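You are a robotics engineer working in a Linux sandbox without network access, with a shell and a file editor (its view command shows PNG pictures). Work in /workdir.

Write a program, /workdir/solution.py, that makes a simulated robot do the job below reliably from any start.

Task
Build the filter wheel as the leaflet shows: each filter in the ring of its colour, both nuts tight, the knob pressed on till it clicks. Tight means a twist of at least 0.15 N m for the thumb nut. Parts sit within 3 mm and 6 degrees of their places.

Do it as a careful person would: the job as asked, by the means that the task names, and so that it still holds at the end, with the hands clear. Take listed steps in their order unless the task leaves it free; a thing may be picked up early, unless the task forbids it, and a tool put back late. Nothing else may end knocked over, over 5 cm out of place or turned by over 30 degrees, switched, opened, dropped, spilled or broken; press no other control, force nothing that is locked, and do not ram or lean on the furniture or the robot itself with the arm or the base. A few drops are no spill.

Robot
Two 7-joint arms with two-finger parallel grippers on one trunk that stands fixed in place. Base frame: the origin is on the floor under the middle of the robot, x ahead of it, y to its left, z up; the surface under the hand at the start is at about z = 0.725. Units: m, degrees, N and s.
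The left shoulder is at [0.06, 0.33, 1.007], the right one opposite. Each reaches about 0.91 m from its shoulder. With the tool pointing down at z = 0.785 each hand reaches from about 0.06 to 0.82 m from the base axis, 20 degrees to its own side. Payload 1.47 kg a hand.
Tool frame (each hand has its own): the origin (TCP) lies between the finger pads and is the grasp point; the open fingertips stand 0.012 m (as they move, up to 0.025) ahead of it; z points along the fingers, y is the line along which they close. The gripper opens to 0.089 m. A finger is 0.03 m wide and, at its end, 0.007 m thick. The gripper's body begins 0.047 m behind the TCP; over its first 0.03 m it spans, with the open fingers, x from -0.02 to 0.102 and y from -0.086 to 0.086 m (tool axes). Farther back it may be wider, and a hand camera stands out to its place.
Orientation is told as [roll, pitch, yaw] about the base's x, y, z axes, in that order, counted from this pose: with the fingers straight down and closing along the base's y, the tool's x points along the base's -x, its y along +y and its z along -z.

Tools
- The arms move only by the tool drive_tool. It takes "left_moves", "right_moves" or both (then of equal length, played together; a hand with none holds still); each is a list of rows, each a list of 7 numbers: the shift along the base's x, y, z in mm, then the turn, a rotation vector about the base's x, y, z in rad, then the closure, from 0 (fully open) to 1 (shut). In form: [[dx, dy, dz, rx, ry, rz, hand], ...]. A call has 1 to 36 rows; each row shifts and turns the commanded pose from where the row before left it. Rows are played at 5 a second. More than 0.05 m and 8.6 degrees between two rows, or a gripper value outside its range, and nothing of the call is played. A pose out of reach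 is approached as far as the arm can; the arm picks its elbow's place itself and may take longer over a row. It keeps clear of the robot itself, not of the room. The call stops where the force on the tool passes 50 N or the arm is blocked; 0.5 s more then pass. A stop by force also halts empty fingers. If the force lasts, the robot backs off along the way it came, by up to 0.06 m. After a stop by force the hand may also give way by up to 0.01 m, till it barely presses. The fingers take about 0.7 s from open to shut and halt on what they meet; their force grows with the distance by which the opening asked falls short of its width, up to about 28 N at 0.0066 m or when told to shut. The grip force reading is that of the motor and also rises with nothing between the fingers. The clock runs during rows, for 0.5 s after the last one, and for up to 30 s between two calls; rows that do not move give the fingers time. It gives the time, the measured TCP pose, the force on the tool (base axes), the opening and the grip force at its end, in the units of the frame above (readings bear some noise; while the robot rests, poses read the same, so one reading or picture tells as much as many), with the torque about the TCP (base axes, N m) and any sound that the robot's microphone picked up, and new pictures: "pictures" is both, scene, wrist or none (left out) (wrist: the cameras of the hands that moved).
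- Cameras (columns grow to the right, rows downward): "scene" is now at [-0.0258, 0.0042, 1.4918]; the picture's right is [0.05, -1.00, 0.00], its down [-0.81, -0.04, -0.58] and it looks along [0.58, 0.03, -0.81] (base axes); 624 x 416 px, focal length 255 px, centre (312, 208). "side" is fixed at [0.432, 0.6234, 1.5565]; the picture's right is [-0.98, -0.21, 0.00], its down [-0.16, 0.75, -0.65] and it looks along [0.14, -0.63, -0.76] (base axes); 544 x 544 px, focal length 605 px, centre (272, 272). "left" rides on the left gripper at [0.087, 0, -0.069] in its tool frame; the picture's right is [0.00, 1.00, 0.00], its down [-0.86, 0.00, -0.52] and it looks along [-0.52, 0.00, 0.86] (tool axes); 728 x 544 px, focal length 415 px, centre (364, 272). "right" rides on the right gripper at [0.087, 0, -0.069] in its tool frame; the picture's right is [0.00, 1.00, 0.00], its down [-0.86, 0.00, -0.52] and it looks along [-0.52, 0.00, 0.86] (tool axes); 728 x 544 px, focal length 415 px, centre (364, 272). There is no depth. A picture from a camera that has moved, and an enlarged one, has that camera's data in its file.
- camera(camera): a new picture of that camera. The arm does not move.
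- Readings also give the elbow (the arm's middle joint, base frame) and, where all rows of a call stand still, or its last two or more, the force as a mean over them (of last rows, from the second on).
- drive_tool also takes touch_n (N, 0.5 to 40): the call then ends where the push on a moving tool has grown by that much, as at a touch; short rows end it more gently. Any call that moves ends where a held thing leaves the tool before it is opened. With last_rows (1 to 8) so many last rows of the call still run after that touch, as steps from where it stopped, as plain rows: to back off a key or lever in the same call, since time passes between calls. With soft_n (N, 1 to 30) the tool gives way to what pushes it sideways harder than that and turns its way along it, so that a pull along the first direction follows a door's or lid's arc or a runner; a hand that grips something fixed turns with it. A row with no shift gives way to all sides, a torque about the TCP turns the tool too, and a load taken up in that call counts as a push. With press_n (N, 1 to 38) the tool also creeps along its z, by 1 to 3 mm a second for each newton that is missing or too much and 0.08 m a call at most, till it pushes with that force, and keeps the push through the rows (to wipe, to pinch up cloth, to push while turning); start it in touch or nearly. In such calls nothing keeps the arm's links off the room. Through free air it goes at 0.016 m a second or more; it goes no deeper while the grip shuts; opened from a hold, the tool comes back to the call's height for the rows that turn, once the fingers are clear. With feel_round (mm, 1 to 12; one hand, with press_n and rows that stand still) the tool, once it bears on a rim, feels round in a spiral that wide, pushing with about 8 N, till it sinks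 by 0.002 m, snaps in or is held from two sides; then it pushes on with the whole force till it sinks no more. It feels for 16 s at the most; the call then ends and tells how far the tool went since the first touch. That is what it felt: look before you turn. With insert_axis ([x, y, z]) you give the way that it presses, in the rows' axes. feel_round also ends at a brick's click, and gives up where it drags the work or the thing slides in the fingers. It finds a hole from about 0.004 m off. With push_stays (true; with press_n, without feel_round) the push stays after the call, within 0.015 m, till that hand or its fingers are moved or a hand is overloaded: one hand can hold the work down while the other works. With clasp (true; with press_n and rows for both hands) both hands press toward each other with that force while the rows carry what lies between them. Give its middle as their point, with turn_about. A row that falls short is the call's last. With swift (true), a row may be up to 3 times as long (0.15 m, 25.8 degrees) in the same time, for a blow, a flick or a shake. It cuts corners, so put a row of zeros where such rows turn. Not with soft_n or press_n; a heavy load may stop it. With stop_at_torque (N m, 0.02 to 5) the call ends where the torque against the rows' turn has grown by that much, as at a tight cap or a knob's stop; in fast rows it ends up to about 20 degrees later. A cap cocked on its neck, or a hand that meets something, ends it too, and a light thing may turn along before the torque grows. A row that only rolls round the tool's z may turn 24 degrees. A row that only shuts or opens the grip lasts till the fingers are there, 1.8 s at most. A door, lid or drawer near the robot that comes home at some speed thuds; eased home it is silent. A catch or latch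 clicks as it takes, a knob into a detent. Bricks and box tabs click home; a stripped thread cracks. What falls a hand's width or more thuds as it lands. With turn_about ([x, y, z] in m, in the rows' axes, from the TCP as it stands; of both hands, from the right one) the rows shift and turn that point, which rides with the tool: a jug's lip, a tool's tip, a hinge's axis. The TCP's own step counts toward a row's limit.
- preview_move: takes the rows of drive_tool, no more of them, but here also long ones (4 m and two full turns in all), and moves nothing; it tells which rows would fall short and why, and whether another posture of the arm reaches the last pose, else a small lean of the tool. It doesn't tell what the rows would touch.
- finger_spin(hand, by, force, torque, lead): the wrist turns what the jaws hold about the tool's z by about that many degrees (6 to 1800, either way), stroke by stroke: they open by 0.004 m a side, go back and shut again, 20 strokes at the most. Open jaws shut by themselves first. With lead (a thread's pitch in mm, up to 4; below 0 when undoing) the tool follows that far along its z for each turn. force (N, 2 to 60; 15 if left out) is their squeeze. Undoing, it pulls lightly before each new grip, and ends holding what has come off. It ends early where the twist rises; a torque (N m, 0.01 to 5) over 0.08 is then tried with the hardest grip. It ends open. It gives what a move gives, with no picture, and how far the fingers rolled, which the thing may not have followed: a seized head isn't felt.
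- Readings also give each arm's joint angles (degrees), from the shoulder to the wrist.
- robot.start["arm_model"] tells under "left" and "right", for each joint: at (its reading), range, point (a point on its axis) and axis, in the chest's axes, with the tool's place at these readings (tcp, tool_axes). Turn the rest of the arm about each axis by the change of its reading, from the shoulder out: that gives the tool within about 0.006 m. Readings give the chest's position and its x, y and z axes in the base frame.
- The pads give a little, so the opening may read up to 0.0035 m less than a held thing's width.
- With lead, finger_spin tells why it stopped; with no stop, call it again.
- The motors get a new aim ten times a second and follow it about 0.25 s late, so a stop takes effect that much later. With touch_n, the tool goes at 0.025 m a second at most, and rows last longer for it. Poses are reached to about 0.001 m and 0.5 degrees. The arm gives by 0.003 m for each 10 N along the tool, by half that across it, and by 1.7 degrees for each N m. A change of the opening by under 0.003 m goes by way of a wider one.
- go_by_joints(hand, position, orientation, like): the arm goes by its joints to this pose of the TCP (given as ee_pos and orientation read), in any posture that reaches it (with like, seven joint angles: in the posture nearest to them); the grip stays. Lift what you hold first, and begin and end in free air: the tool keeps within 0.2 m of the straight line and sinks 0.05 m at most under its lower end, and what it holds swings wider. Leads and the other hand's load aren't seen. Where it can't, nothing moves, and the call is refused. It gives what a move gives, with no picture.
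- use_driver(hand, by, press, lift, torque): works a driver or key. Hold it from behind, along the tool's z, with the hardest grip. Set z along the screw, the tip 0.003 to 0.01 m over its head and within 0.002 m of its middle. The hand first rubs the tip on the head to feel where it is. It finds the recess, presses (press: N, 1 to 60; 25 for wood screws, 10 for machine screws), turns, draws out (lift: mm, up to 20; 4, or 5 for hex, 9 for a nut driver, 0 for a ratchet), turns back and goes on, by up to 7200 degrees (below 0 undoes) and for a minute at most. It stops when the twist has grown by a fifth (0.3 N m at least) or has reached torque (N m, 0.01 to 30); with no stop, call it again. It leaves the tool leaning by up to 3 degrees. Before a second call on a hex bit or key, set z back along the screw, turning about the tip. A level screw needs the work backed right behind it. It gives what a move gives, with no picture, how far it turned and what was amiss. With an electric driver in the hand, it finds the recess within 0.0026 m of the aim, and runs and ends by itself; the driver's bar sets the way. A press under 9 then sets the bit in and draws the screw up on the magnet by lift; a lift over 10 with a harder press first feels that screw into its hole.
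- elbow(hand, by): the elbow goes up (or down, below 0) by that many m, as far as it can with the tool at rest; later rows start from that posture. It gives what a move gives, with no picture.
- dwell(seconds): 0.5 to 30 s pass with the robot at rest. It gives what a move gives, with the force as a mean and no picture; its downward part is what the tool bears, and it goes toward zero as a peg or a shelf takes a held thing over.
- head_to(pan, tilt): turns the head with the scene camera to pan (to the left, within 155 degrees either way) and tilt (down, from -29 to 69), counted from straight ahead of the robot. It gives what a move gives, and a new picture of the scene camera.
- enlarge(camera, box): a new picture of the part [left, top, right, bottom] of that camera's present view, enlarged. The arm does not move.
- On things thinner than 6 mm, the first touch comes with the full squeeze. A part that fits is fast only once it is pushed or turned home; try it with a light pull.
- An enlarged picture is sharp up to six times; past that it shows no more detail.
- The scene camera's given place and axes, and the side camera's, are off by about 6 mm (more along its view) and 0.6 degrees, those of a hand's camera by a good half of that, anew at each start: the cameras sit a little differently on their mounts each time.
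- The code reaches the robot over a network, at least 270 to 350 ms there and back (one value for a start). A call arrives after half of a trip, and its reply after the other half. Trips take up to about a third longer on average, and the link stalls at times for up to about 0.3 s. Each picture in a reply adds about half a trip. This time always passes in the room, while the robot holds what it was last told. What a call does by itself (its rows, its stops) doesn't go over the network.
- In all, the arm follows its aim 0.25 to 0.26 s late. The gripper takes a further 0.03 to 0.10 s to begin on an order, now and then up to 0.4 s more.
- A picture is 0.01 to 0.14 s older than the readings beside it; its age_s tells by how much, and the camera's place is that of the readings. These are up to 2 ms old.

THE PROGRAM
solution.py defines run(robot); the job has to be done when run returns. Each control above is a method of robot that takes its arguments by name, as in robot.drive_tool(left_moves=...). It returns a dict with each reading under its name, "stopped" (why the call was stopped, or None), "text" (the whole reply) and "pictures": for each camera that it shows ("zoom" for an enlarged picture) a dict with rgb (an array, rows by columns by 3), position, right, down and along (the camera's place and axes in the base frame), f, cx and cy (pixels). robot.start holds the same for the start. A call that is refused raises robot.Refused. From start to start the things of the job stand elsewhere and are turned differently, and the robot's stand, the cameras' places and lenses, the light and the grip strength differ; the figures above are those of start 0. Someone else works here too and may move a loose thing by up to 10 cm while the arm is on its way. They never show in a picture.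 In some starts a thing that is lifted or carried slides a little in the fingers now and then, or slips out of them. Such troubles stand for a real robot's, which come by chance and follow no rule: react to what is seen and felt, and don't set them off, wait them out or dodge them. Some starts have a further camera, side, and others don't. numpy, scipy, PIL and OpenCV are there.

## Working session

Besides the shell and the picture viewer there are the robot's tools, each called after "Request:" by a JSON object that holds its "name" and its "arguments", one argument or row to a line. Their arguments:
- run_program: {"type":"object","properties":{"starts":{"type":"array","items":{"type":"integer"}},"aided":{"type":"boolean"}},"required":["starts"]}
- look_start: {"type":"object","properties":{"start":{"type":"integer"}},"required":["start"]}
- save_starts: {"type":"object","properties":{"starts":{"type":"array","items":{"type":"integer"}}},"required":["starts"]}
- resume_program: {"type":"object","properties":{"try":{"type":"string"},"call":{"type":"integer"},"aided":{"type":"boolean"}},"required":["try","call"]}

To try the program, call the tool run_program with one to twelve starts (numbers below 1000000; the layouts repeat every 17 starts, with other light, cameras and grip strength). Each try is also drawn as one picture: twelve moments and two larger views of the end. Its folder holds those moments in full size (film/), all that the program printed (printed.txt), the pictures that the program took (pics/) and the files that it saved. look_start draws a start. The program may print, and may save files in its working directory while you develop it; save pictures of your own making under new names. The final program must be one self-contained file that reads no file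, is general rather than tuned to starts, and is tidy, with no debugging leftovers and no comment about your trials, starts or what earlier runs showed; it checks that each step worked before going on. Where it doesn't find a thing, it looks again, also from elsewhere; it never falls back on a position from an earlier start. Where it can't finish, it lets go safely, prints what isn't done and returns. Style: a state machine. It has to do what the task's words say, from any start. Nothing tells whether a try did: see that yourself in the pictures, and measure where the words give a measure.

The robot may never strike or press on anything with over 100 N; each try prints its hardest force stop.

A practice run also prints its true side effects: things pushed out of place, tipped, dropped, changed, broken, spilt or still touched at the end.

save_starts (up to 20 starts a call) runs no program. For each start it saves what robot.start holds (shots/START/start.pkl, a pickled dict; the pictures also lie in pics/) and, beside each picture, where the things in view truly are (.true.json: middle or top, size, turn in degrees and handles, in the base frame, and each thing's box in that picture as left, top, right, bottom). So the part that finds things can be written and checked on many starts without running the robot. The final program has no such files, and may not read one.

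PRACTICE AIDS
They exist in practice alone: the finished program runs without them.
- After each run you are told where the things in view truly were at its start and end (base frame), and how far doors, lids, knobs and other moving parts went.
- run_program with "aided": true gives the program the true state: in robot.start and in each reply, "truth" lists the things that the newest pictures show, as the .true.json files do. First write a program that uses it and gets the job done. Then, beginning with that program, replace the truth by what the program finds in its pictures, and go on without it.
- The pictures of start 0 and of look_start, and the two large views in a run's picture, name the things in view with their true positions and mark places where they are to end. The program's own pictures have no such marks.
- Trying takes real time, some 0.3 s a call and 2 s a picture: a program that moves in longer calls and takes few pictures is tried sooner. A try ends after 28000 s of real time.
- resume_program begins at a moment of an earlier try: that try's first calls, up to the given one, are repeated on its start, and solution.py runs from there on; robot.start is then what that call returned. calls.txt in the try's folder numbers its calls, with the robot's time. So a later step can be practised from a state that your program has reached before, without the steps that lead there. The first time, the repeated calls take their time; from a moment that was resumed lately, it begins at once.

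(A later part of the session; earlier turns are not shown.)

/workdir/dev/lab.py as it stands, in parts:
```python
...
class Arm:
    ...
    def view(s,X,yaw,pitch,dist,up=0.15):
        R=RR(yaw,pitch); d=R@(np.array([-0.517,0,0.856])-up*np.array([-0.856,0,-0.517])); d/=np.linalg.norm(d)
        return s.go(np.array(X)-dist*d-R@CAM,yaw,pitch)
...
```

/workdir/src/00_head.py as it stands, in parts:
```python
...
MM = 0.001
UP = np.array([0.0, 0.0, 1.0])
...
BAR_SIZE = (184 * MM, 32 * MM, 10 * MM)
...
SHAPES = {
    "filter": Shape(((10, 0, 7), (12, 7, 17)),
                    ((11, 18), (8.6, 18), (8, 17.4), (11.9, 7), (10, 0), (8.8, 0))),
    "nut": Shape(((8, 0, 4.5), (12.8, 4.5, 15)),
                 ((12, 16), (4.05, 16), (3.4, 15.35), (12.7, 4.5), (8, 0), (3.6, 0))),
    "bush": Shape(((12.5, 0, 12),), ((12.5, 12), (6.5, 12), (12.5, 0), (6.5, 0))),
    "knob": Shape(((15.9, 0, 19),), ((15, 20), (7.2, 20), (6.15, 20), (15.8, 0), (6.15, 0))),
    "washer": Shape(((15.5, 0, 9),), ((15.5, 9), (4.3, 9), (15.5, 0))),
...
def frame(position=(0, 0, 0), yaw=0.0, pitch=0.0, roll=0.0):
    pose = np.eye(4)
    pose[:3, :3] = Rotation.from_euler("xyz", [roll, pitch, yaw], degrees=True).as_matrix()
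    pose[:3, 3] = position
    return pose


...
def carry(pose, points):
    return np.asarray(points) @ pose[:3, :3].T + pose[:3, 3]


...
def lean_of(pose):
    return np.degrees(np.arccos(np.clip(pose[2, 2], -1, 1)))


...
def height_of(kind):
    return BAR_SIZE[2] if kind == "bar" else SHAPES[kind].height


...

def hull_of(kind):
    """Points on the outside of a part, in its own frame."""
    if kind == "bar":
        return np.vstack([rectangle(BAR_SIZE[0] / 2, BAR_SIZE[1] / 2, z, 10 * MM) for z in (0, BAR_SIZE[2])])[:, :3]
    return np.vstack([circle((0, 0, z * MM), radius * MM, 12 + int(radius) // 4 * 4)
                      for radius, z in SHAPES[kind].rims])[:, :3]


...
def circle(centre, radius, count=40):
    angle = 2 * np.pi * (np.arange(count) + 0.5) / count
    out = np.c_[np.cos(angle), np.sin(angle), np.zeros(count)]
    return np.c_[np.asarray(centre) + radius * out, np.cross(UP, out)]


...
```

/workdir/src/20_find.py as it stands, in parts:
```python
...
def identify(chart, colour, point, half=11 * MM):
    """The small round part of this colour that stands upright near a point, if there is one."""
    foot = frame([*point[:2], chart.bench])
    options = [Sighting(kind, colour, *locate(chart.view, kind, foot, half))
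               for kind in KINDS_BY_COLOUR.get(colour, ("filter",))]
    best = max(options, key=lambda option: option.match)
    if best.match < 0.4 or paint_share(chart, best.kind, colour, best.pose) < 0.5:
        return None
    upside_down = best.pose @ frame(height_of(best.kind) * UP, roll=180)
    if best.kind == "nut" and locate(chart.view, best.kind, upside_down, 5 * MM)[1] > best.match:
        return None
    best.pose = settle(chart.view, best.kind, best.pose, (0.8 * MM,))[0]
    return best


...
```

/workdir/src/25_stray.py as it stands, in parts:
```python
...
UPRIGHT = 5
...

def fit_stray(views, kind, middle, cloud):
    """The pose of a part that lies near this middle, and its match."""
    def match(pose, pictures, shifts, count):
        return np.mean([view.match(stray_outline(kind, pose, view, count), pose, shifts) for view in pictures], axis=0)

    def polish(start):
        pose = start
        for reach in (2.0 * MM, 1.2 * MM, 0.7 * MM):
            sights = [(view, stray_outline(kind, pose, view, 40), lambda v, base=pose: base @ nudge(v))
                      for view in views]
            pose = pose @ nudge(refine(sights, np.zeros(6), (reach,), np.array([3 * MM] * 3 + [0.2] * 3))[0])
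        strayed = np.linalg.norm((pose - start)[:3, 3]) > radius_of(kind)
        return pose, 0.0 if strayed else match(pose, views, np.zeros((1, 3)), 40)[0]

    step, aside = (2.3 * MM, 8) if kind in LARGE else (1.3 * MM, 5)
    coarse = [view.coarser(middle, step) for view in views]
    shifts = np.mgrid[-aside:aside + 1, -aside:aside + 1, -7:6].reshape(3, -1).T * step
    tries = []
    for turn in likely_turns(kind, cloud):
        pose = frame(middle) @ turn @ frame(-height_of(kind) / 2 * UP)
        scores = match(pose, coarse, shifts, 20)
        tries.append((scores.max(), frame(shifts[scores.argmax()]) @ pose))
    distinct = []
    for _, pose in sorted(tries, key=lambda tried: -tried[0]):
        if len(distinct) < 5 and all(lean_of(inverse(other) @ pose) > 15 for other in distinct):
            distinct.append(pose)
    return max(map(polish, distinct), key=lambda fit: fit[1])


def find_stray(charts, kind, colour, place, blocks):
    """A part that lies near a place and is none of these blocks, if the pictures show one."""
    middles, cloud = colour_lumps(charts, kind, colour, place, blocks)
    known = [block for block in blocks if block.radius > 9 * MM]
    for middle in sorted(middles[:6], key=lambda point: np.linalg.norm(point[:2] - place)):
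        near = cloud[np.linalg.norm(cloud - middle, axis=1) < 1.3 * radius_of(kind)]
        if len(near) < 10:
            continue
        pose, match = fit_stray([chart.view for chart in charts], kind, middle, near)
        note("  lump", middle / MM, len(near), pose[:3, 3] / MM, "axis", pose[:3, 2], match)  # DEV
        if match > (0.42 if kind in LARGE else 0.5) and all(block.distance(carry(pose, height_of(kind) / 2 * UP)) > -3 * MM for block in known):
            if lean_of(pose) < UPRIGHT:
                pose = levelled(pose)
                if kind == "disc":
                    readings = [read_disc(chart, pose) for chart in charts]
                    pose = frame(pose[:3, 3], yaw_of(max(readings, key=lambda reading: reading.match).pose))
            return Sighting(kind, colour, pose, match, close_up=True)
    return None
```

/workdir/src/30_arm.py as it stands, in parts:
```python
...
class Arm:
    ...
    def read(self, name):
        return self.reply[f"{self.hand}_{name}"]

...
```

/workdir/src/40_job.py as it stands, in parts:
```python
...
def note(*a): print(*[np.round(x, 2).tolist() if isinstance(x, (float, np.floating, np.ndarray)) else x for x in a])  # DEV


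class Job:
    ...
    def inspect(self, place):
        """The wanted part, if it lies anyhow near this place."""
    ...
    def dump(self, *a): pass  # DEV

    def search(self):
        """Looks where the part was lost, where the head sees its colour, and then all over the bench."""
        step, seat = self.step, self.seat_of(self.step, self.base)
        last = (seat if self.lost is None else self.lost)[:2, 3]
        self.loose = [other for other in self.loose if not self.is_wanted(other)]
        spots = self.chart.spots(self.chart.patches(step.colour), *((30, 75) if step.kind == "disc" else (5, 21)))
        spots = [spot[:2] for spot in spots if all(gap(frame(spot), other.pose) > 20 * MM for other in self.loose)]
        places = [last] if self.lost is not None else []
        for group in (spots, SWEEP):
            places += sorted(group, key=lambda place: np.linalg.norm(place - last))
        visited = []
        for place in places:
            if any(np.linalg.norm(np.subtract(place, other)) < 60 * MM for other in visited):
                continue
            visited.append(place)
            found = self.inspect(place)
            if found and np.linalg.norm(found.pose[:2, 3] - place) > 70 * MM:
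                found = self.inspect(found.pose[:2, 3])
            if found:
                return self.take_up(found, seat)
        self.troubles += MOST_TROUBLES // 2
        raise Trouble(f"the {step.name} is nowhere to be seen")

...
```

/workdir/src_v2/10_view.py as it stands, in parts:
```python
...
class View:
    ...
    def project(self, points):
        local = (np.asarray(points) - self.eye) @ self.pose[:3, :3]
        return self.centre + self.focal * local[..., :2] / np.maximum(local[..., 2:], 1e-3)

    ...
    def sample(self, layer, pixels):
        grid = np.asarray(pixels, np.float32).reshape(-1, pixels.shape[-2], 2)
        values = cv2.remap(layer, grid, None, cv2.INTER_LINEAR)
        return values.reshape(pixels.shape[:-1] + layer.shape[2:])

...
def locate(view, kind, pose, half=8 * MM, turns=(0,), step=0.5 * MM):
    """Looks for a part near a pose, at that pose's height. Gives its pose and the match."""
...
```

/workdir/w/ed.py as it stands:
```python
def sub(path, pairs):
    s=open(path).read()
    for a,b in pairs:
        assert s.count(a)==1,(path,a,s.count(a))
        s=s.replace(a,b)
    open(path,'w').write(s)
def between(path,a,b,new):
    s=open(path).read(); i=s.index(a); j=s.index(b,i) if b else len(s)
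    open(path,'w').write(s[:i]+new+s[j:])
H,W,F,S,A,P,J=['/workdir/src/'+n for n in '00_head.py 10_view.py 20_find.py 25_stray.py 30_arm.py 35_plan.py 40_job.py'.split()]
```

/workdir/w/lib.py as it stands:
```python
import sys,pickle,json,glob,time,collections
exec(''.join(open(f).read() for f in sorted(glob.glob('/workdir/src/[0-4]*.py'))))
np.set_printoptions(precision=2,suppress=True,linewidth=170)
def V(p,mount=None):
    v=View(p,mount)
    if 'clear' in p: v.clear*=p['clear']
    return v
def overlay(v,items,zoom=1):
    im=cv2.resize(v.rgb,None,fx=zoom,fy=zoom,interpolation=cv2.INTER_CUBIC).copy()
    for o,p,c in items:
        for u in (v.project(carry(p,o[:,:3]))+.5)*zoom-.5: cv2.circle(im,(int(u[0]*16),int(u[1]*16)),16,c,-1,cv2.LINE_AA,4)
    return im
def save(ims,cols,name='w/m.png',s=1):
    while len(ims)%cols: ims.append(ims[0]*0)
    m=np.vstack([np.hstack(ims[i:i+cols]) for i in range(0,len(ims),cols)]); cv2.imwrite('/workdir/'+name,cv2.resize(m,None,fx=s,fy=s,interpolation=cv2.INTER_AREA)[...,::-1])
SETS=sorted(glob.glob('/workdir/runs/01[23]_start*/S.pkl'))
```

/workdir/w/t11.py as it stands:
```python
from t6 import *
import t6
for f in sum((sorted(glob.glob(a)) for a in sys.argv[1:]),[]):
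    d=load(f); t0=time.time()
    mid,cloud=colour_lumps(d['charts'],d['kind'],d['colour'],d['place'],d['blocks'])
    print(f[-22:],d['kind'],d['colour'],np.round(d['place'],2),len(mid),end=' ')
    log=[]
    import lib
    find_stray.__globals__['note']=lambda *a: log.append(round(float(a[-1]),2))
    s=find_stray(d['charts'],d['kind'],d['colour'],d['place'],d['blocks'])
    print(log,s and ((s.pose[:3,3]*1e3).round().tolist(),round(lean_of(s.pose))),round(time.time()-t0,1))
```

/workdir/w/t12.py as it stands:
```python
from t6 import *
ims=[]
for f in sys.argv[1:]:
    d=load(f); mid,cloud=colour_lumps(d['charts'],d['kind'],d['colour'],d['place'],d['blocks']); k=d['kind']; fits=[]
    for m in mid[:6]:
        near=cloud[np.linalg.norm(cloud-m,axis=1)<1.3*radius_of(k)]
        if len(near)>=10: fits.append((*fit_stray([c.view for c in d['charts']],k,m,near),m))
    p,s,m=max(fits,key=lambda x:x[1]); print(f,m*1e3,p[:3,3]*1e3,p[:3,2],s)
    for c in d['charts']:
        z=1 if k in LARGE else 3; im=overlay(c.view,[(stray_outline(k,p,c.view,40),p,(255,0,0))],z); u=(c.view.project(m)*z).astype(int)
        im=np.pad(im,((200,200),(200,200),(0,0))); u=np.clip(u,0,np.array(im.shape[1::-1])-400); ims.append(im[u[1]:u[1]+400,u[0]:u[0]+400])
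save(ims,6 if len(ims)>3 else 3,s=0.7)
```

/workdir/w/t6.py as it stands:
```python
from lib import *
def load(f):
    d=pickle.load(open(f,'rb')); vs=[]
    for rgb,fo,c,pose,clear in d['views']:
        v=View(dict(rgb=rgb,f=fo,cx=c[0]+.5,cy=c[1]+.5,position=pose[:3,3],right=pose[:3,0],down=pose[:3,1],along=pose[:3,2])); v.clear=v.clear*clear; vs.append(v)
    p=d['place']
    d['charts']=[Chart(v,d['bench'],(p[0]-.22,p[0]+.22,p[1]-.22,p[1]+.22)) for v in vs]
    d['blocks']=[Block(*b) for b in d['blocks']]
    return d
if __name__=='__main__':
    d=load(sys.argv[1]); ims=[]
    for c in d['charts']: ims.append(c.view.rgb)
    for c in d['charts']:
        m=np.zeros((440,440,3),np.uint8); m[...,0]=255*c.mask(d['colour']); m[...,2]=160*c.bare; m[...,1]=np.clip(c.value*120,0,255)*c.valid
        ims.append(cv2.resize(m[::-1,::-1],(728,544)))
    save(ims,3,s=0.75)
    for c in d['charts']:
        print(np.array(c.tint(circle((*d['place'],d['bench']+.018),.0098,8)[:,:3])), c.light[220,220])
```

Request:
{"name": "run_program", "arguments": {
  "starts": [8,9],
  "aided": true
}}

```text
start 8: the program ran to its end; ended at 1717 s after 502 calls; force stops 0; side effects: none; picture: runs/021_start8/film.png
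truly, at the start (base frame, m): spacer bush middle [0.543, -0.009, 0.731], turned 160.0 degrees; filter disc middle [0.473, 0.433, 0.738], turned 117.0 degrees; purple filter middle [0.459, -0.06, 0.734], turned 131.0 degrees; blue filter middle [0.554, -0.055, 0.734], turned 167.0 degrees; teal filter middle [0.712, 0.116, 0.734], turned -102.0 degrees; green filter middle [0.48, 0.135, 0.734], turned -174.0 degrees; yellow filter middle [0.668, -0.03, 0.734], turned -38.0 degrees; orange filter middle [0.447, 0.086, 0.734], turned -82.0 degrees; red filter middle [0.663, 0.025, 0.734], turned -132.0 degrees; white filter middle [0.393, -0.147, 0.734], turned -103.0 degrees; bridge bar middle [0.728, 0.403, 0.73], turned -80.0 degrees; thumb nut middle [0.612, 0.424, 0.733], turned 96.0 degrees; thumb nut middle [0.614, 0.009, 0.733], turned -102.0 degrees; wheel knob middle [0.443, 0.26, 0.735], turned 176.0 degrees; clamp washer middle [0.505, -0.275, 0.729], turned -90.0 degrees; rotor thumb nut middle [0.58, -0.27, 0.733], turned 90.0 degrees
truly, at the end (base frame, m): spacer bush middle [0.543, -0.009, 0.731], turned 160.0 degrees; filter disc middle [0.473, 0.433, 0.738], turned 117.0 degrees; purple filter middle [0.459, -0.06, 0.734], turned 131.0 degrees; blue filter middle [0.554, -0.055, 0.734], turned 167.0 degrees; teal filter middle [0.712, 0.116, 0.734], turned -102.0 degrees; green filter middle [0.48, 0.135, 0.734], turned -174.0 degrees; yellow filter middle [0.668, -0.03, 0.734], turned -38.0 degrees; orange filter middle [0.447, 0.086, 0.734], turned -82.0 degrees; red filter middle [0.663, 0.025, 0.734], turned -132.0 degrees; white filter middle [0.393, -0.147, 0.734], turned -103.0 degrees; bridge bar middle [0.728, 0.403, 0.73], turned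 -80.0 degrees; thumb nut middle [0.612, 0.424, 0.733], turned 96.0 degrees; thumb nut middle [0.614, 0.009, 0.733], turned -102.0 degrees; wheel knob middle [0.458, 0.388, 0.747], turned 133.0 degrees; rotor middle [0.54, -0.39, 0.738], turned -70.0 degrees; centrifuge base middle [0.58, -0.59, 0.802], turned -90.0 degrees
0.09]
  inspect 42 right [0.52, -0.27]
  lump [524.1, -334.9, 735.53] 353 [521.83, -331.51, 720.95] axis [-0.41, -0.76, 0.51] 0.30000001192092896
  lump [572.1, -346.9, 735.53] 398 [574.87, -353.39, 736.6] axis [0.38, 0.84, -0.38] 0.3100000023841858
  lump [548.1, -373.9, 741.53] 856 [546.02, -381.84, 740.23] axis [0.17, 0.79, -0.59] 0.3100000023841858
  lump [485.1, -376.9, 735.53] 205 [487.29, -389.24, 745.47] axis [0.34, 0.72, -0.61] 0.28999999165534973
  unfold left [27.2, -65.7, -36.8, 136.5, -34.2, 102.0, 155.7]
  inspect 43 left [0.34, -0.27]
  MISS [-3.6, -3.1, -3.9] [0.25, 0.5, 1.05] [-0.1, 0.3, -25.6] [24.7, -65.7, -36.1, 138.2, -33.1, 100.9, 155.6] 308.49 112.54 []
  unfold right [-38.7, -45.0, -1.9, 140.0, -1.5, 85.1, -110.2]
  inspect 44 right [0.7, -0.27]
  lump [710.1, -271.9, 729.53] 17 [716.0, -287.96, 731.03] axis [-0.18, 0.88, -0.43] 0.23000000417232513
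  lump [779.1, -283.9, 729.53] 19 [766.8, -296.19, 721.6] axis [0.43, 0.89, -0.13] 0.27000001072883606
  lump [650.1, -379.9, 732.53] 30 [662.83, -371.6, 723.9] axis [-0.72, -0.19, 0.67] 0.23000000417232513
  lump [812.1, -340.9, 732.53] 40 [798.87, -342.22, 721.64] axis [0.81, 0.12, 0.57] 0.3100000023841858
  lump [596.1, -370.9, 744.53] 888 [585.59, -371.37, 747.55] axis [0.31, 0.69, -0.66] 0.3199999928474426
  lump [812.1, -376.9, 729.53] 14 [822.93, -384.51, 740.04] axis [-0.81, 0.25, -0.54] 0.23999999463558197
  inspect 45 right [0.52, -0.45]
  lump [503.1, -433.9, 735.53] 373 [506.25, -420.73, 734.32] axis [-0.71, -0.67, 0.22] 0.3499999940395355
  lump [536.1, -391.9, 741.53] 1309 [538.85, -389.11, 732.74] axis [0.02, -0.17, 0.99] 0.3700000047683716
  lump [485.1, -379.9, 732.53] 275 [474.63, -377.99, 721.65] axis [0.58, -0.75, 0.31] 0.25999999046325684
  lump [593.1, -400.9, 735.53] 253 [582.96, -405.77, 724.9] axis [0.76, -0.18, 0.63] 0.3799999952316284
  lump [518.1, -343.9, 738.53] 292 [514.72, -351.18, 726.22] axis [-0.4, 0.74, 0.54] 0.3700000047683716
  lump [575.1, -346.9, 732.53] 229 [572.97, -353.9, 718.82] axis [0.65, 0.66, 0.36] 0.3199999928474426
  inspect 46 right [0.34, -0.45]
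  inspect 47 right [0.7, -0.45]
  lump [596.1, -400.9, 735.53] 413 [584.98, -405.9, 736.44] axis [0.95, -0.2, -0.25] 0.36000001430511475
  lump [650.1, -337.9, 732.53] 29 [660.45, -346.14, 737.87] axis [-0.99, 0.06, 0.14] 0.2199999988079071
  lump [587.1, -355.9, 738.53] 45 [578.73, -366.72, 728.92] axis [0.8, 0.52, 0.31] 0.23000000417232513
search: the knob is nowhere to be seen
Not done: knob.

start 9: the program ran to its end; ended at 1327 s after 479 calls; force stops 0; side effects: none; picture: runs/021_start9/film.png
truly, at the start (base frame, m): spacer bush middle [0.589, 0.307, 0.731], turned -27.0 degrees; filter disc middle [0.469, 0.409, 0.738], turned 65.0 degrees; purple filter middle [0.418, -0.032, 0.734], turned -3.0 degrees; blue filter middle [0.605, 0.009, 0.734], turned 162.0 degrees; teal filter middle [0.522, -0.082, 0.734], turned 95.0 degrees; green filter middle [0.52, -0.183, 0.734], turned -91.0 degrees; yellow filter middle [0.6, -0.1, 0.734], turned -38.0 degrees; orange filter middle [0.462, 0.239, 0.734], turned 99.0 degrees; red filter middle [0.452, 0.015, 0.734], turned -143.0 degrees; white filter middle [0.744, -0.056, 0.734], turned -6.0 degrees; bridge bar middle [0.705, 0.269, 0.73], turned 94.0 degrees; thumb nut middle [0.643, 0.357, 0.733], turned -49.0 degrees; thumb nut middle [0.417, 0.184, 0.733], turned 88.0 degrees; wheel knob middle [0.389, 0.121, 0.735], turned 13.0 degrees; clamp washer middle [0.505, -0.275, 0.729], turned -90.0 degrees; rotor thumb nut middle [0.58, -0.27, 0.733], turned 90.0 degrees
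truly, at the end (base frame, m): 
3
 grip 31.9 [-0.18, 0.51, -0.01] 0.6000000238418579
DROP bridge bar at [0.53, 0.1, 0.86] tilt 0
insert: dropped on purpose
RECOVER at [0.53, 0.1, 0.86] 39.6 [1.1, -0.1, 0.2] 1031.0
survey: missing [] least 0.4099999964237213
  unfold left [3.4, -53.3, -28.1, 138.7, -22.1, 91.1, 49.6]
  inspect 18 left [0.53, 0.1]
  lump [510.5, 86.6, 762.43] 6470 [516.73, 87.67, 763.35] axis [-0.42, -0.05, 0.91] 0.7799999713897705
  found [516.73, 87.67, 763.35] lean 24.85 0.7799999713897705
== bridge bar left 3.69 tilt 19.85 ('staged at', [0.36, -0.17, 0.726], 'lean', 0, 'hand', 5) 1064.8
 grip 32.0 [-0.82, 0.0, 0.36]
 staged 0.25 [0.68, -0.13, 0.25] [53.8, 41.6, 6.4, 93.4, -6.2, 50.4, -2.4]
  inspect 19 left [0.36, -0.17]
  lump [360.69, -170.3, 735.43] 4691 [360.1, -170.54, 724.81] axis [0.01, 0.0, 1.0] 0.800000011920929
  found [360.1, -170.54, 724.81] lean 0.0 0.800000011920929
== bridge bar left 0.04 tilt 0.0  1118.4
 grip 32.2 [-0.11, 0.49, 0.68] 0.6100000143051147
 staged 0.35 [0.25, -0.3, 0.35] [54.9, 38.5, 4.6, 99.9, -4.2, 42.0, -3.6]
insert: next part
RECOVER at [0.36, -0.17, 0.78] 46.6 [-0.8, 0.3, 0.4] 1155.5
survey: missing [] least 0.6200000047683716
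== spacer bush left 0.45 tilt 0.0  1163.5
  unfold left [4.8, -54.2, -28.8, 139.2, -23.0, 91.0, 21.9]
 seen [0.34, 0.46] 0.8299999833106995
 grip 23.5 [0.39, 0.52, 0.41] 0.5699999928474426
DROP spacer bush at [0.58, 0.11, 0.86] tilt 55
insert: dropped on purpose
RECOVER at [0.57, 0.11, 0.86] 33.2 [0.2, -0.3, 0.1] 1195.0
survey: missing [('bush', 'yellow')] least 0.6299999952316284
  unfold left [-143.6, 73.3, 141.9, 136.3, -38.6, 108.0, 30.1]
  inspect 20 left [0.57, 0.11]
  lump [662.6, 70.7, 735.43] 275 [660.19, 74.43, 733.05] axis [0.46, -0.51, 0.73] 0.6399999856948853
  inspect 21 left [0.66, 0.07]
  lump [661.69, 69.93, 738.43] 116 [660.28, 74.4, 732.95] axis [0.47, -0.5, 0.73] 0.699999988079071
  found [660.28, 74.4, 732.95] lean 43.25 0.699999988079071
== spacer bush left 4.91 tilt 6.26 ('staged at', [0.53, 0.01, 0.726], 'lean', 0, 'hand', 45) 1252.9
 grip 24.7 [0.13, 0.0, -0.21]
 staged -0.32 [-0.33, 0.18, -0.32] [30.5, 40.0, 17.2, 132.3, 37.5, -43.0, -20.1]
  inspect 22 left [0.53, 0.01]
  lump [528.12, 8.6, 735.43] 372 [528.9, 10.01, 724.5] axis [-0.0, -0.01, 1.0] 0.8199999928474426
  found [528.9, 10.01, 724.5] lean 0.0 0.8199999928474426
== spacer bush left 0.36 tilt 0.0  1303.1
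 grip 24.3 [1.01, 0.49, 0.49] 0.5899999737739563
 staged 7.01 [0.0, 0.16, 7.01] [24.1, 35.4, 11.0, 104.8, -9.7, 40.2, 5.7]
```

```bash
cd /workdir; for s in 8 9; do grep -v "unfold\|MISS" runs/021_start$s/printed.txt | cut -c1-150 | awk '/inspect/{n++} n<=(s==8?3:17)' s=$s | sed 's/\(0\.[0-9][0-9]\)[0-9]\{6,\}/\1/' | grep -v "^RECOVER\|^insert: dr\|^survey"; echo ---; done; cd w; python3 t12.py ../runs/021_start8/insp0[12].pkl ../runs/020_start7/insp01.pkl
```

```text
left [-2.04, -1.16, 1.42] [0.01, 0.47, 0.06] [584.46, 170.48, 737.69] -0.07 0.74
right [-1.92, 2.99, 4.63] [-0.32, -0.45, -0.04] [584.68, 169.01, 736.37] 0.07 0.75
head [-7.35, -0.17, 7.46] [-0.72, 0.28, -0.06]
== knob left 0.02 tilt 0.0  82.9
 seen [-1.34, 0.42] 0.67
 grip 31.8 [-0.24, 0.65, 0.95] 0.50
DROP knob at [0.52, 0.23, 0.82] tilt 55
  inspect 1 left [0.52, 0.23]
  lump [626.0, 164.3, 741.53] 35 [635.99, 176.87, 741.68] axis [-0.77, -0.64, 0.1] 0.31
  inspect 2 left [0.52, 0.46]
  lump [460.1, 393.1, 747.53] 1126 [451.86, 382.41, 741.11] axis [0.56, 0.54, 0.63] 0.69
  inspect 3 left [0.45, 0.38]
  lump [452.96, 404.51, 747.53] 1168 [457.08, 392.09, 743.93] axis [-0.71, 0.56, -0.42] 0.30
  lump [494.96, 446.51, 744.53] 489 [487.7, 446.82, 743.33] axis [0.38, 0.57, 0.73] 0.28
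---
left [-0.27, -2.51, 5.97] [0.41, 0.19, -0.37] [585.04, 170.49, 737.53] 0.01 0.68
right [2.28, -0.72, 2.34] [0.1, 0.09, 0.32] [583.59, 169.68, 736.33] -0.02 0.74
head [1.48, 1.15, -8.96] [-0.21, 0.08, 0.13]
== knob left 0.02 tilt 0.0  77.8
 seen [-0.19, -0.14] 0.70
 grip 31.5 [-0.17, 0.37, 0.47] 0.62
DROP knob at [0.58, 0.17, 0.87] tilt 45
  inspect 1 left [0.58, 0.17]
  lump [629.3, 169.2, 744.43] 171 [629.24, 170.15, 745.5] axis [-0.01, 0.04, -1.0] 0.43
  inspect 2 left [0.73, 0.0]
  lump [728.1, 5.1, 738.43] 756 [733.17, -4.07, 740.2] axis [-0.5, 0.87, -0.02] 0.68
  found [733.17, -4.07, 740.2] lean 91.31 0.68
== knob left 5.24 tilt 36.33 ('staged at', [0.529, -0.001, 0.729], 'lean', 8, 'hand', 47) 174.4
 grip 31.9 [-0.38, 0.0, 0.44]
 staged 0.04 [0.37, -0.46, 0.04] [59.3, 54.9, -11.2, 78.2, -33.5, 74.4, -46.7]
  inspect 3 right [0.53, -0.0]
  lump [530.79, -0.56, 738.43] 866 [531.27, 0.54, 725.78] axis [-0.0, -0.01, 1.0] 0.79
  found [531.27, 0.54, 725.78] lean 0.0 0.79
== knob left 0.01 tilt 0.0  231.1
 grip 31.7 [-0.97, 0.3, 0.66] 0.60
DROP knob at [0.53, 0.1, 0.82] tilt -30
  inspect 4 left [0.53, 0.1]
  lump [416.4, 62.3, 741.43] 392 [406.66, 61.36, 744.48] axis [0.01, -0.06, -1.0] 0.58
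  inspect 5 left [0.41, 0.06]
  lump [404.76, 59.46, 738.43] 832 [406.45, 60.8, 743.81] axis [-0.07, -0.04, -1.0] 0.67
  found [406.45, 60.8, 743.81] lean 175.25 0.67
== knob left 9.25 tilt 34.74 ('staged at', [0.391, 0.067, 0.741], 'lean', 90, 'hand', 60) 325.7
 grip 31.6 [-0.68, 0.0, -0.06]
 staged 0.3 [0.07, 0.88, 0.3] [94.8, 29.3, -30.4, 139.7, -78.9, 46.8, 160.8]
  inspect 6 left [0.39, 0.07]
  lump [401.31, 71.62, 738.43] 795 [392.0, 69.77, 738.94] axis [0.94, 0.34, 0.06] 0.66
  found [392.0, 69.77, 738.94] lean 86.54 0.66
== knob right 6.5 tilt 27.59 ('staged at', [0.36, 0.109, 0.727], 'lean', 8, 'hand', 52) 370.8
 grip 30.6 [-0.08, 0.0, -0.66]
 staged 0.76 [-0.28, -0.25, 0.76] [-24.0, 65.2, 57.0, 135.5, -30.6, -4.8, -60.7]
  inspect 7 left [0.36, 0.11]
  lump [358.08, 109.65, 738.43] 839 [358.73, 109.74, 744.21] axis [0.01, -0.05, -1.0] 0.80
  found [358.73, 109.74, 744.21] lean 177.27 0.80
== knob right 9.33 tilt 32.72 ('staged at', [0.351, 0.128, 0.741], 'lean', 90, 'hand', 60) 435.3
 grip 31.2 [-0.93, 0.0, -0.96]
 staged 0.44 [-0.98, -0.92, 0.44] [113.9, 63.1, -30.2, 107.9, 106.8, -35.1, -21.3]
  inspect 8 right [0.35, 0.13]
  lump [359.81, 125.48, 738.43] 769 [369.19, 127.53, 740.43] axis [-0.98, -0.17, 0.0] 0.64
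  found [369.19, 127.53, 740.43] lean 89.89 0.64
== knob right 4.92 tilt 39.95 ('staged at', [0.359, 0.131, 0.728], 'lean', 8, 'hand', 42) 487.8
 grip 31.7 [0.21, 0.0, 0.4]
 staged 0.92 [0.65, 0.22, 0.92] [58.8, 54.5, 18.4, 76.7, -46.1, 86.0, -32.5]
  inspect 9 right [0.36, 0.13]
  lump [360.97, 129.19, 738.43] 840 [360.13, 130.23, 725.75] axis [-0.01, -0.02, 1.0] 0.80
  found [360.13, 130.23, 725.75] lean 0.0 0.80
== knob left 0.03 tilt 0.0  542.3
 grip 30.5 [-0.36, 0.61, 0.62] 0.67
DROP knob at [0.54, 0.09, 0.85] tilt 45
  inspect 10 left [0.54, 0.09]
  lump [644.5, 117.9, 750.43] 701 [642.79, 118.37, 736.67] axis [-0.01, -0.01, 1.0] 0.61
  inspect 11 left [0.64, 0.12]
  lump [643.89, 116.47, 750.43] 714 [641.98, 118.04, 755.99] axis [0.08, -0.01, -1.0] 0.68
  found [641.98, 118.04, 755.99] lean 175.34 0.68
== knob left 9.91 tilt 15.35 ('staged at', [0.525, 0.008, 0.742], 'lean', 98, 'hand', 62) 642.8
 grip 31.4 [-0.49, 0.0, 0.38]
 staged 1.06 [-0.26, 0.47, 1.06] [-37.3, 77.0, 58.7, 137.1, -7.9, -34.9, -76.6]
  inspect 12 left [0.53, 0.01]
  lump [520.15, 3.77, 738.43] 764 [525.31, -4.27, 739.17] axis [-0.51, 0.86, 0.04] 0.64
  found [525.31, -4.27, 739.17] lean 87.79 0.64
== knob right 4.75 tilt 27.87 ('staged at', [0.53, 0.0, 0.725], 'lean', 0, 'hand', 60) 692.5
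 grip 31.9 [-0.06, 0.0, -0.46]
 staged 1.11 [-0.53, -0.41, 1.11] [-43.3, 96.8, 77.0, 133.7, 29.8, -39.3, -124.0]
  inspect 13 right [0.53, -0.0]
  lump [527.49, -2.13, 738.43] 858 [528.48, -1.16, 725.37] axis [0.0, 0.0, 1.0] 0.74
  found [528.48, -1.16, 725.37] lean 0.0 0.74
== knob left 0.01 tilt 0.0  752.6
 grip 31.7 [0.03, 0.5, 0.75] 0.55
DROP knob at [0.58, 0.24, 0.87] tilt -30
   [282 drive_tool] {'heard': 'thud'}
  inspect 14 left [0.58, 0.24]
  lump [630.4, 171.8, 744.43] 155 [629.14, 170.17, 745.5] axis [0.0, -0.17, -0.99] 0.43
  lump [507.4, 354.8, 738.43] 143 [496.87, 366.14, 744.24] axis [0.34, -0.65, -0.68] 0.38
  lump [477.4, 345.8, 741.43] 220 [482.0, 358.9, 745.02] axis [0.24, -0.69, -0.68] 0.34
  inspect 15 left [0.43, 0.29]
  lump [429.1, 296.1, 738.43] 824 [426.61, 305.18, 739.56] axis [0.35, -0.94, -0.0] 0.63
  found [426.61, 305.18, 739.56] lean 90.1 0.63
== knob left 5.02 tilt 25.19 ('staged at', [0.379, 0.249, 0.728], 'lean', 8, 'hand', 57) 858.1
 grip 31.9 [-0.49, 0.0, -0.23]
 staged 0.65 [-0.03, -0.89, 0.65] [-66.3, -43.0, 119.5, 149.8, -25.8, 35.3, 137.2]
  inspect 16 left [0.38, 0.25]
  lump [377.34, 249.07, 738.43] 845 [378.43, 248.83, 725.49] axis [0.03, 0.0, 1.0] 0.81
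  found [378.43, 248.83, 725.49] lean 0.0 0.81
== knob left 0.1 tilt 0.0  909.0
 grip 30.2 [-0.82, 0.49, 0.26] 0.56
 staged 0.63 [0.2, 0.21, 0.63] [-17.2, -1.3, 32.6, 161.6, 1.8, 19.6, 54.1]
insert: next part
== bridge bar left 0.36 tilt 0.0  936.7
 seen [0.7, 1.1] 0.73
 grip 31.8 [-0.14, 0.54, 0.42] 0.58
DROP bridge bar at [0.54, 0.15, 0.86] tilt 0
   [349 drive_tool] {'heard': 'thud'}
  inspect 17 left [0.54, 0.15]
  lump [530.1, 156.5, 747.43] 4975 [537.28, 152.11, 736.79] axis [0.0, 0.0, 1.0] 0.77
  found [537.28, 152.11, 736.79] lean 0.0 0.77
== bridge bar left 0.37 tilt 0.0  998.3
 grip 31.9 [-0.18, 0.51, -0.01] 0.60
DROP bridge bar at [0.53, 0.1, 0.86] tilt 0
---
../runs/021_start8/insp01.pkl [626.   164.3  741.53] [636.1  176.75 741.79] [-0.77 -0.63  0.09] 0.32483622
../runs/021_start8/insp02.pkl [460.1  393.1  747.53] [451.86 382.39 741.11] [0.56 0.54 0.63] 0.6941543
../runs/020_start7/insp01.pkl [465.3  145.   735.43] [479.97 148.91 732.19] [-0.07  0.21  0.97] 0.33610877
```

View /workdir/runs/021_start8/film.png

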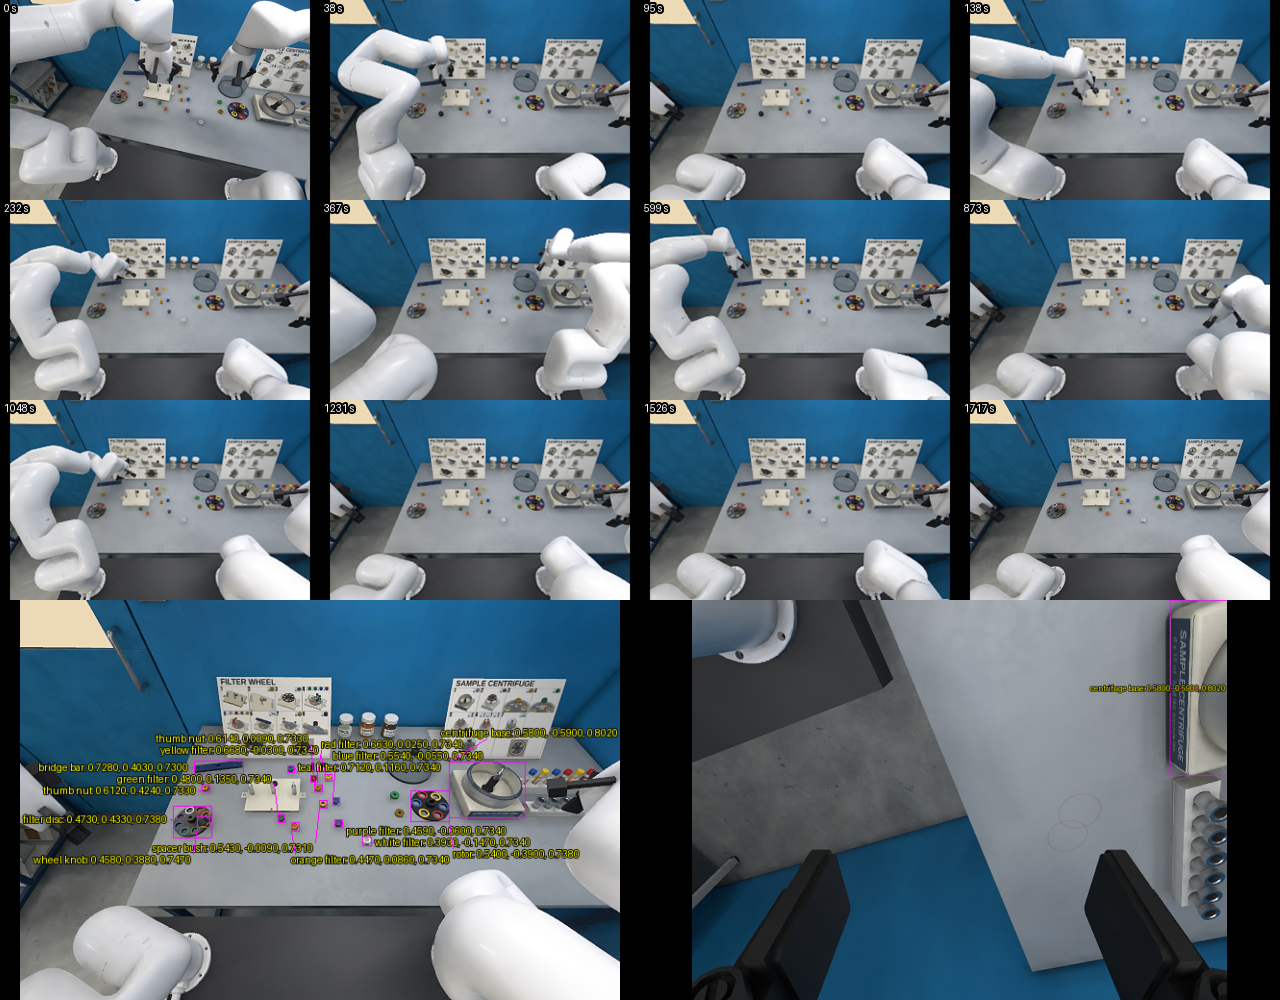

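```bash
cd /workdir/w; cat > t13.py <<'E'
from t6 import *
ims=[]
for f in sys.argv[1:]:
    d=load(f); find_stray.__globals__['note']=lambda *a:0
    s=find_stray(d['charts'],d['kind'],d['colour'],d['place'],d['blocks']); k=d['kind']
    m=carry(s.pose,height_of(k)/2*UP); print(f[-10:],round(lean_of(s.pose)),s.match)
    pickle.dump(s.pose,open(f+'.pose','wb'))
    for c in d['charts']:
        z=4; im=cv2.resize(np.uint8(255*(c.view.rgb/255.)**0.6),None,fx=z,fy=z,interpolation=cv2.INTER_CUBIC); u=(c.view.project(m)*z).astype(int)
        im=np.pad(im,((180,180),(180,180),(0,0))); u=np.clip(u,0,np.array(im.shape[1::-1])-360); ims.append(im[u[1]:u[1]+360,u[0]:u[0]+360])
save(ims,6,s=0.75)
E
python3 t13.py ../runs/021_start9/insp{05,06,07,08,09,11,12,02}.pkl
```

```text
insp05.pkl 175 0.6727235
insp06.pkl 87 0.66096705
insp07.pkl 177 0.79531574
insp08.pkl 90 0.6518788
insp09.pkl 0 0.802988
insp11.pkl 175 0.6832695
insp12.pkl 88 0.6448231
insp02.pkl 91 0.69154054
```

View /workdir/w/m.png

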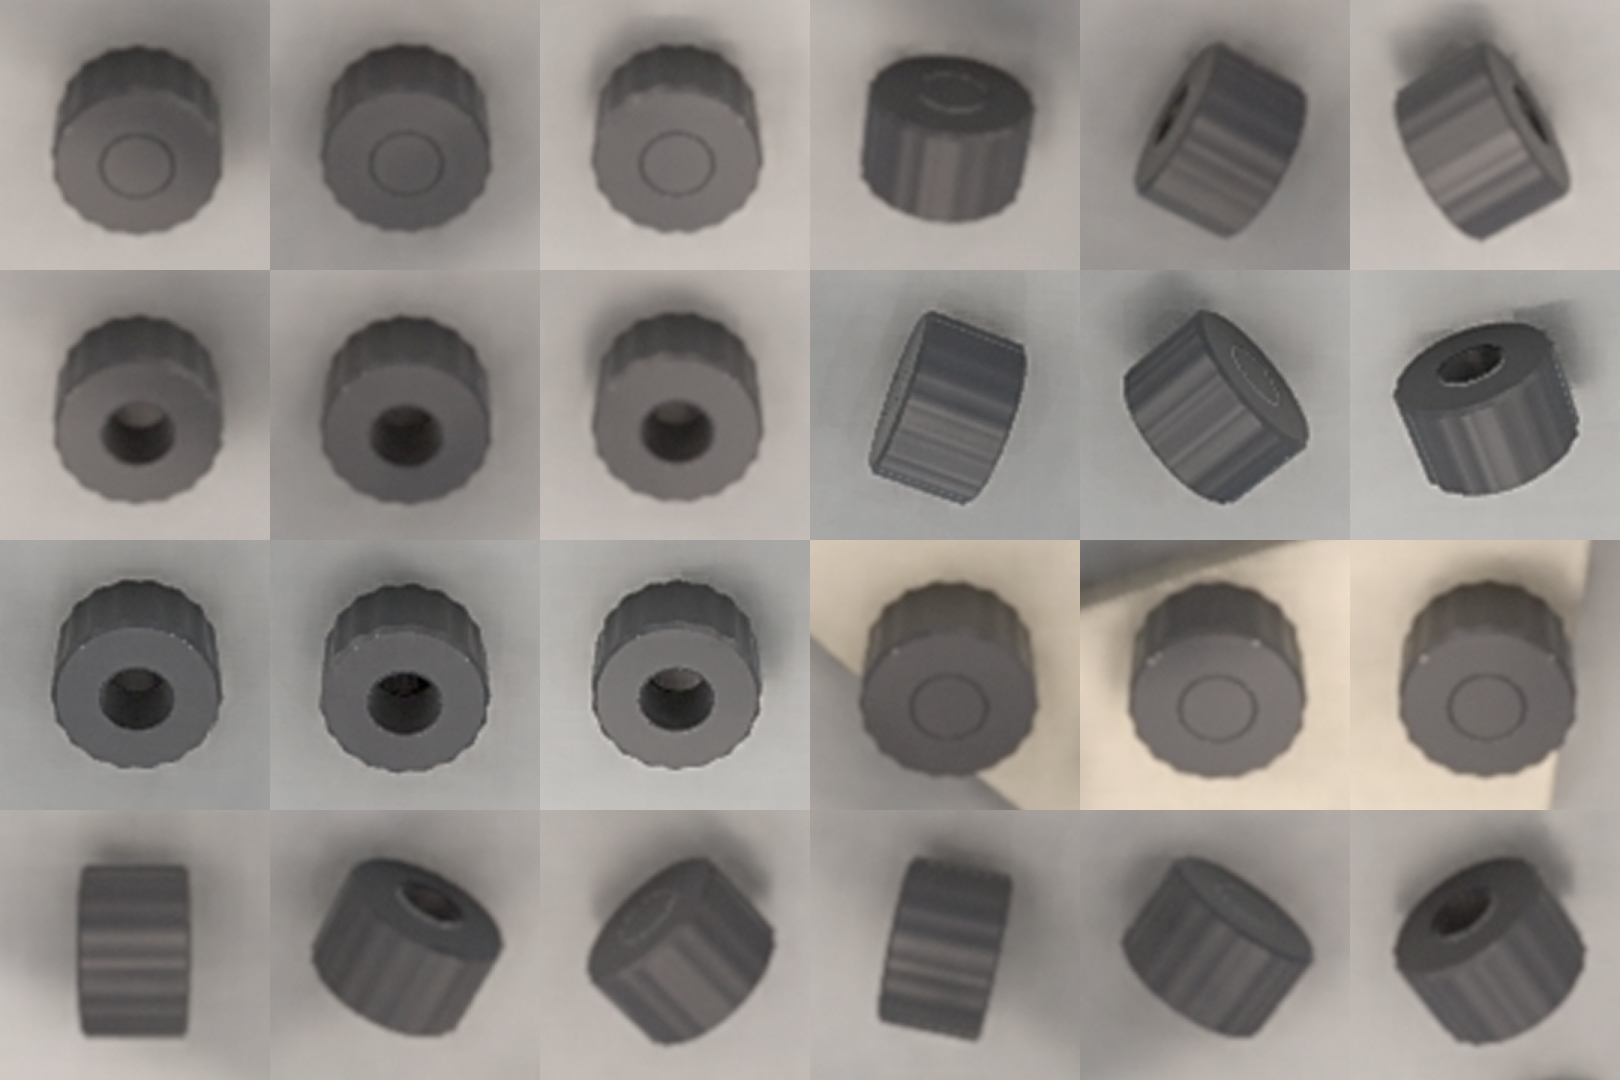

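```bash
cd /workdir; cat > w/e1.py <<'E'
exec(open('/workdir/w/ed.py').read())
sub(H,[("(15.8, 0), (6.15, 0))","(15.8, 1), (6.5, 0))"),
('''def hull_of(kind):''','''def core_of(kind):
    """The middle of a part's widest section, in its own frame."""
    return UP * (BAR_SIZE[2] if kind == "bar" else sum(max(SHAPES[kind].solids)[1:]) * MM) / 2


def upended(kind, pose):
    return pose @ frame(height_of(kind) * UP, roll=180)


def hull_of(kind):''')])
sub(F,[('''    upside_down = best.pose @ frame(height_of(best.kind) * UP, roll=180)
    if best.kind == "nut" and locate(chart.view, best.kind, upside_down, 5 * MM)[1] > best.match:
''','''    if best.kind == "nut" and locate(chart.view, "nut", upended("nut", best.pose), 5 * MM)[1] > best.match:
''')])
sub(S,[("frame(-height_of(kind) / 2 * UP)","frame(-core_of(kind))"),("-7:6]","-7:8]"),("carry(pose, height_of(kind) / 2 * UP)","carry(pose, core_of(kind))"),
('''def find_stray(''','''def hollowness(views, pose):
    """How much darker the middle of the knob's top face looks than its rim. The bore shows so."""
    top = height_of("knob") * UP
    rim, middle = (carry(pose, circle(top, radius)[:, :3]) for radius in (11 * MM, 3 * MM))
    shades = [np.log(view.sample(view.image, view.project(rim)).mean() + 1)
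              - np.log(view.sample(view.image, view.project(middle)).mean() + 1)
              for view in views if (view.eye - rim[0]) @ pose[:3, 2] > 0.2 * np.linalg.norm(view.eye - rim[0])]
    return np.mean(shades) if shades else 0.2


def find_stray('''),
('''    known = [block''','''    views = [chart.view for chart in charts]
    known = [block'''),("fit_stray([chart.view for chart in charts], kind","fit_stray(views, kind"),
('''            if lean_of(pose) < UPRIGHT:''','''            if kind == "knob":
                note("  hollow", hollowness(views, pose), hollowness(views, upended(kind, pose)))  # DEV
                pose = min(pose, upended(kind, pose), key=lambda tried: hollowness(views, tried))
            if lean_of(pose) < UPRIGHT:''')])
sub(J,[("                found = self.inspect(found.pose[:2, 3])\n","                found = self.inspect(found.pose[:2, 3]) or found\n")])
E
python3 w/e1.py; cd w; sed -i 's/log.append(round(float(a\[-1\]),2))/log.append(round(float(a[-1]),2) if "lump" in a[0] else np.round(a[1:],2).tolist())/' t11.py; (python3 t11.py '../runs/021_start9/insp*.pkl' > a.txt &  python3 t11.py '../runs/020_start7/insp*.pkl' '../runs/020_start5/insp0[1-6].pkl' '../runs/020_start5/insp11.pkl' > b.txt; wait); cat a.txt b.txt | cut -c10-
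```

```text
t9/insp01.pkl knob black [0.58 0.17] 1 [0.47] None 13.3
t9/insp02.pkl knob black [0.73 0.  ] 1 [0.67, [0.6899999976158142, -0.019999999552965164]] ([723.0, 13.0, 740.0], 88) 11.7
t9/insp03.pkl knob black [ 0.53 -0.  ] 1 [0.79, [1.42, 0.2]] ([531.0, 0.0, 746.0], 180) 17.2
t9/insp04.pkl knob black [0.53 0.1 ] 2 [0.52, [0.2, -0.12]] ([410.0, 63.0, 727.0], 8) 15.5
t9/insp05.pkl knob black [0.41 0.06] 1 [0.67, [-0.01, 0.2]] ([406.0, 61.0, 725.0], 0) 13.8
t9/insp06.pkl knob black [0.39 0.07] 1 [0.65, [0.7799999713897705, -0.029999999329447746]] ([410.0, 76.0, 740.0], 93) 15.9
t9/insp07.pkl knob black [0.36 0.11] 1 [0.79, [1.41, 0.2]] ([359.0, 110.0, 745.0], 178) 13.5
t9/insp08.pkl knob black [0.35 0.13] 1 [0.62, [-0.019999999552965164, 0.6600000262260437]] ([349.0, 124.0, 740.0], 90) 12.2
t9/insp09.pkl knob black [0.36 0.13] 1 [0.81, [1.62, 0.2]] ([360.0, 130.0, 746.0], 179) 11.8
t9/insp10.pkl knob black [0.54 0.09] 2 [0.62, [-0.01, 0.2]] ([643.0, 118.0, 737.0], 0) 12.0
t9/insp11.pkl knob black [0.64 0.12] 2 [0.69, [-0.01, 0.2]] ([642.0, 118.0, 737.0], 0) 10.8
t9/insp12.pkl knob black [0.53 0.01] 1 [0.63, [0.17000000178813934, 0.5799999833106995]] ([525.0, -4.0, 739.0], 87) 10.8
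t9/insp13.pkl knob black [ 0.53 -0.  ] 1 [0.75, [0.0, 0.2]] ([529.0, -1.0, 725.0], 0) 10.0
t9/insp14.pkl knob black [0.58 0.24] 3 [0.47, 0.38, 0.37] None 24.9
t9/insp15.pkl knob black [0.43 0.29] 2 [0.62, [0.6700000166893005, -0.009999999776482582]] ([434.0, 286.0, 740.0], 94) 7.6
t9/insp16.pkl knob black [0.38 0.25] 1 [0.82, [1.6, 0.2]] ([379.0, 249.0, 745.0], 180) 9.2
t9/insp17.pkl bar blue [0.54 0.15] 1 [0.78] ([537.0, 152.0, 737.0], 0) 30.8
t9/insp18.pkl bar blue [0.53 0.1 ] 1 [0.78] ([517.0, 88.0, 763.0], 25) 31.4
t9/insp19.pkl bar blue [ 0.36 -0.17] 1 [0.8] ([360.0, -171.0, 725.0], 0) 32.5
t9/insp20.pkl bush yellow [0.57 0.11] 1 [0.64] ([660.0, 74.0, 733.0], 43) 5.0
t9/insp21.pkl bush yellow [0.66 0.07] 1 [0.7] ([660.0, 74.0, 733.0], 43) 5.6
t9/insp22.pkl bush yellow [0.53 0.01] 2 [0.82] ([529.0, 10.0, 725.0], 0) 5.8
t7/insp01.pkl disc black [0.48 0.14] 1 [0.34] None 24.6
t7/insp02.pkl disc black [ 0.5  -0.46] 1 [0.29] None 25.3
t7/insp03.pkl disc black [0.52 0.09] 1 [0.7] ([477.0, 145.0, 740.0], 14) 23.8
t7/insp04.pkl disc black [0.48 0.15] 1 [0.73] ([444.0, 188.0, 725.0], 0) 27.5
t7/insp05.pkl filter blue [ 0.63 -0.05] 2 [0.78] ([638.0, -77.0, 726.0], 0) 12.6
t7/insp06.pkl filter green [0.63 0.07] 1 [0.68] ([631.0, 71.0, 751.0], 0) 13.0
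t7/insp07.pkl filter orange [0.57 0.09] 2 [0.64] ([554.0, 99.0, 774.0], 143) 12.7
t7/insp08.pkl filter orange [0.44 0.17] 1 [0.67] ([438.0, 169.0, 736.0], 89) 13.0
t7/insp09.pkl filter orange [0.44 0.18] 1 [0.77] ([439.0, 185.0, 726.0], 0) 11.6
t7/insp10.pkl filter white [ 0.53 -0.09] 4 [0.68] ([532.0, -87.0, 726.0], 0) 11.3
t7/insp11.pkl filter red [0.57 0.1 ] 1 [0.67] ([556.0, 97.0, 757.0], 42) 10.7
t7/insp12.pkl filter red [0.45 0.17] 2 [0.8] ([449.0, 169.0, 726.0], 0) 11.8
t7/insp13.pkl filter yellow [ 0.71 -0.09] 2 [0.76] ([720.0, -93.0, 726.0], 0) 11.6
t7/insp14.pkl filter yellow [ 0.7  -0.07] 2 [0.67] ([724.0, -73.0, 743.0], 179) 10.6
t7/insp15.pkl filter yellow [ 0.55 -0.11] 1 [0.65] ([544.0, -104.0, 734.0], 70) 12.7
t7/insp16.pkl filter yellow [ 0.54 -0.1 ] 1 [0.74] ([541.0, -100.0, 726.0], 0) 11.7
t7/insp17.pkl nut yellow [0.59 0.19] 1 [0.4] None 13.4
t7/insp18.pkl nut yellow [0.73 0.06] 3 [0.7] ([739.0, 69.0, 741.0], 176) 12.6
t7/insp19.pkl nut yellow [ 0.55 -0.11] 1 [0.57] ([548.0, -111.0, 738.0], 90) 13.7
t7/insp20.pkl nut yellow [ 0.55 -0.11] 1 [0.79] ([548.0, -111.0, 726.0], 0) 13.2
t7/insp21.pkl nut yellow [ 0.59 -0.06] 0 [] None 0.5
t7/insp22.pkl nut yellow [ 0.71 -0.  ] 2 [0.6] ([720.0, 8.0, 738.0], 92) 12.3
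t7/insp23.pkl nut yellow [ 0.56 -0.11] 1 [0.78] ([563.0, -112.0, 726.0], 0) 10.0
t5/insp01.pkl disc black [0.61 0.12] 1 [0.44] ([617.0, 126.0, 727.0], 6) 15.6
t5/insp02.pkl disc black [0.39 0.09] 1 [0.76] ([393.0, 90.0, 725.0], 0) 20.4
t5/insp03.pkl filter green [ 0.71 -0.14] 2 [0.61] ([710.0, -180.0, 737.0], 89) 14.0
t5/insp04.pkl filter green [ 0.46 -0.21] 1 [0.68] ([466.0, -213.0, 736.0], 89) 11.2
t5/insp05.pkl filter green [ 0.47 -0.2 ] 1 [0.76] ([471.0, -206.0, 725.0], 0) 10.8
t5/insp06.pkl filter teal [ 0.61 -0.12] 2 [0.67] ([544.0, -162.0, 742.0], 174) 10.6
t5/insp11.pkl filter white [ 0.81 -0.3 ] 3 [0.68] ([808.0, -294.0, 725.0], 0) 10.4
```

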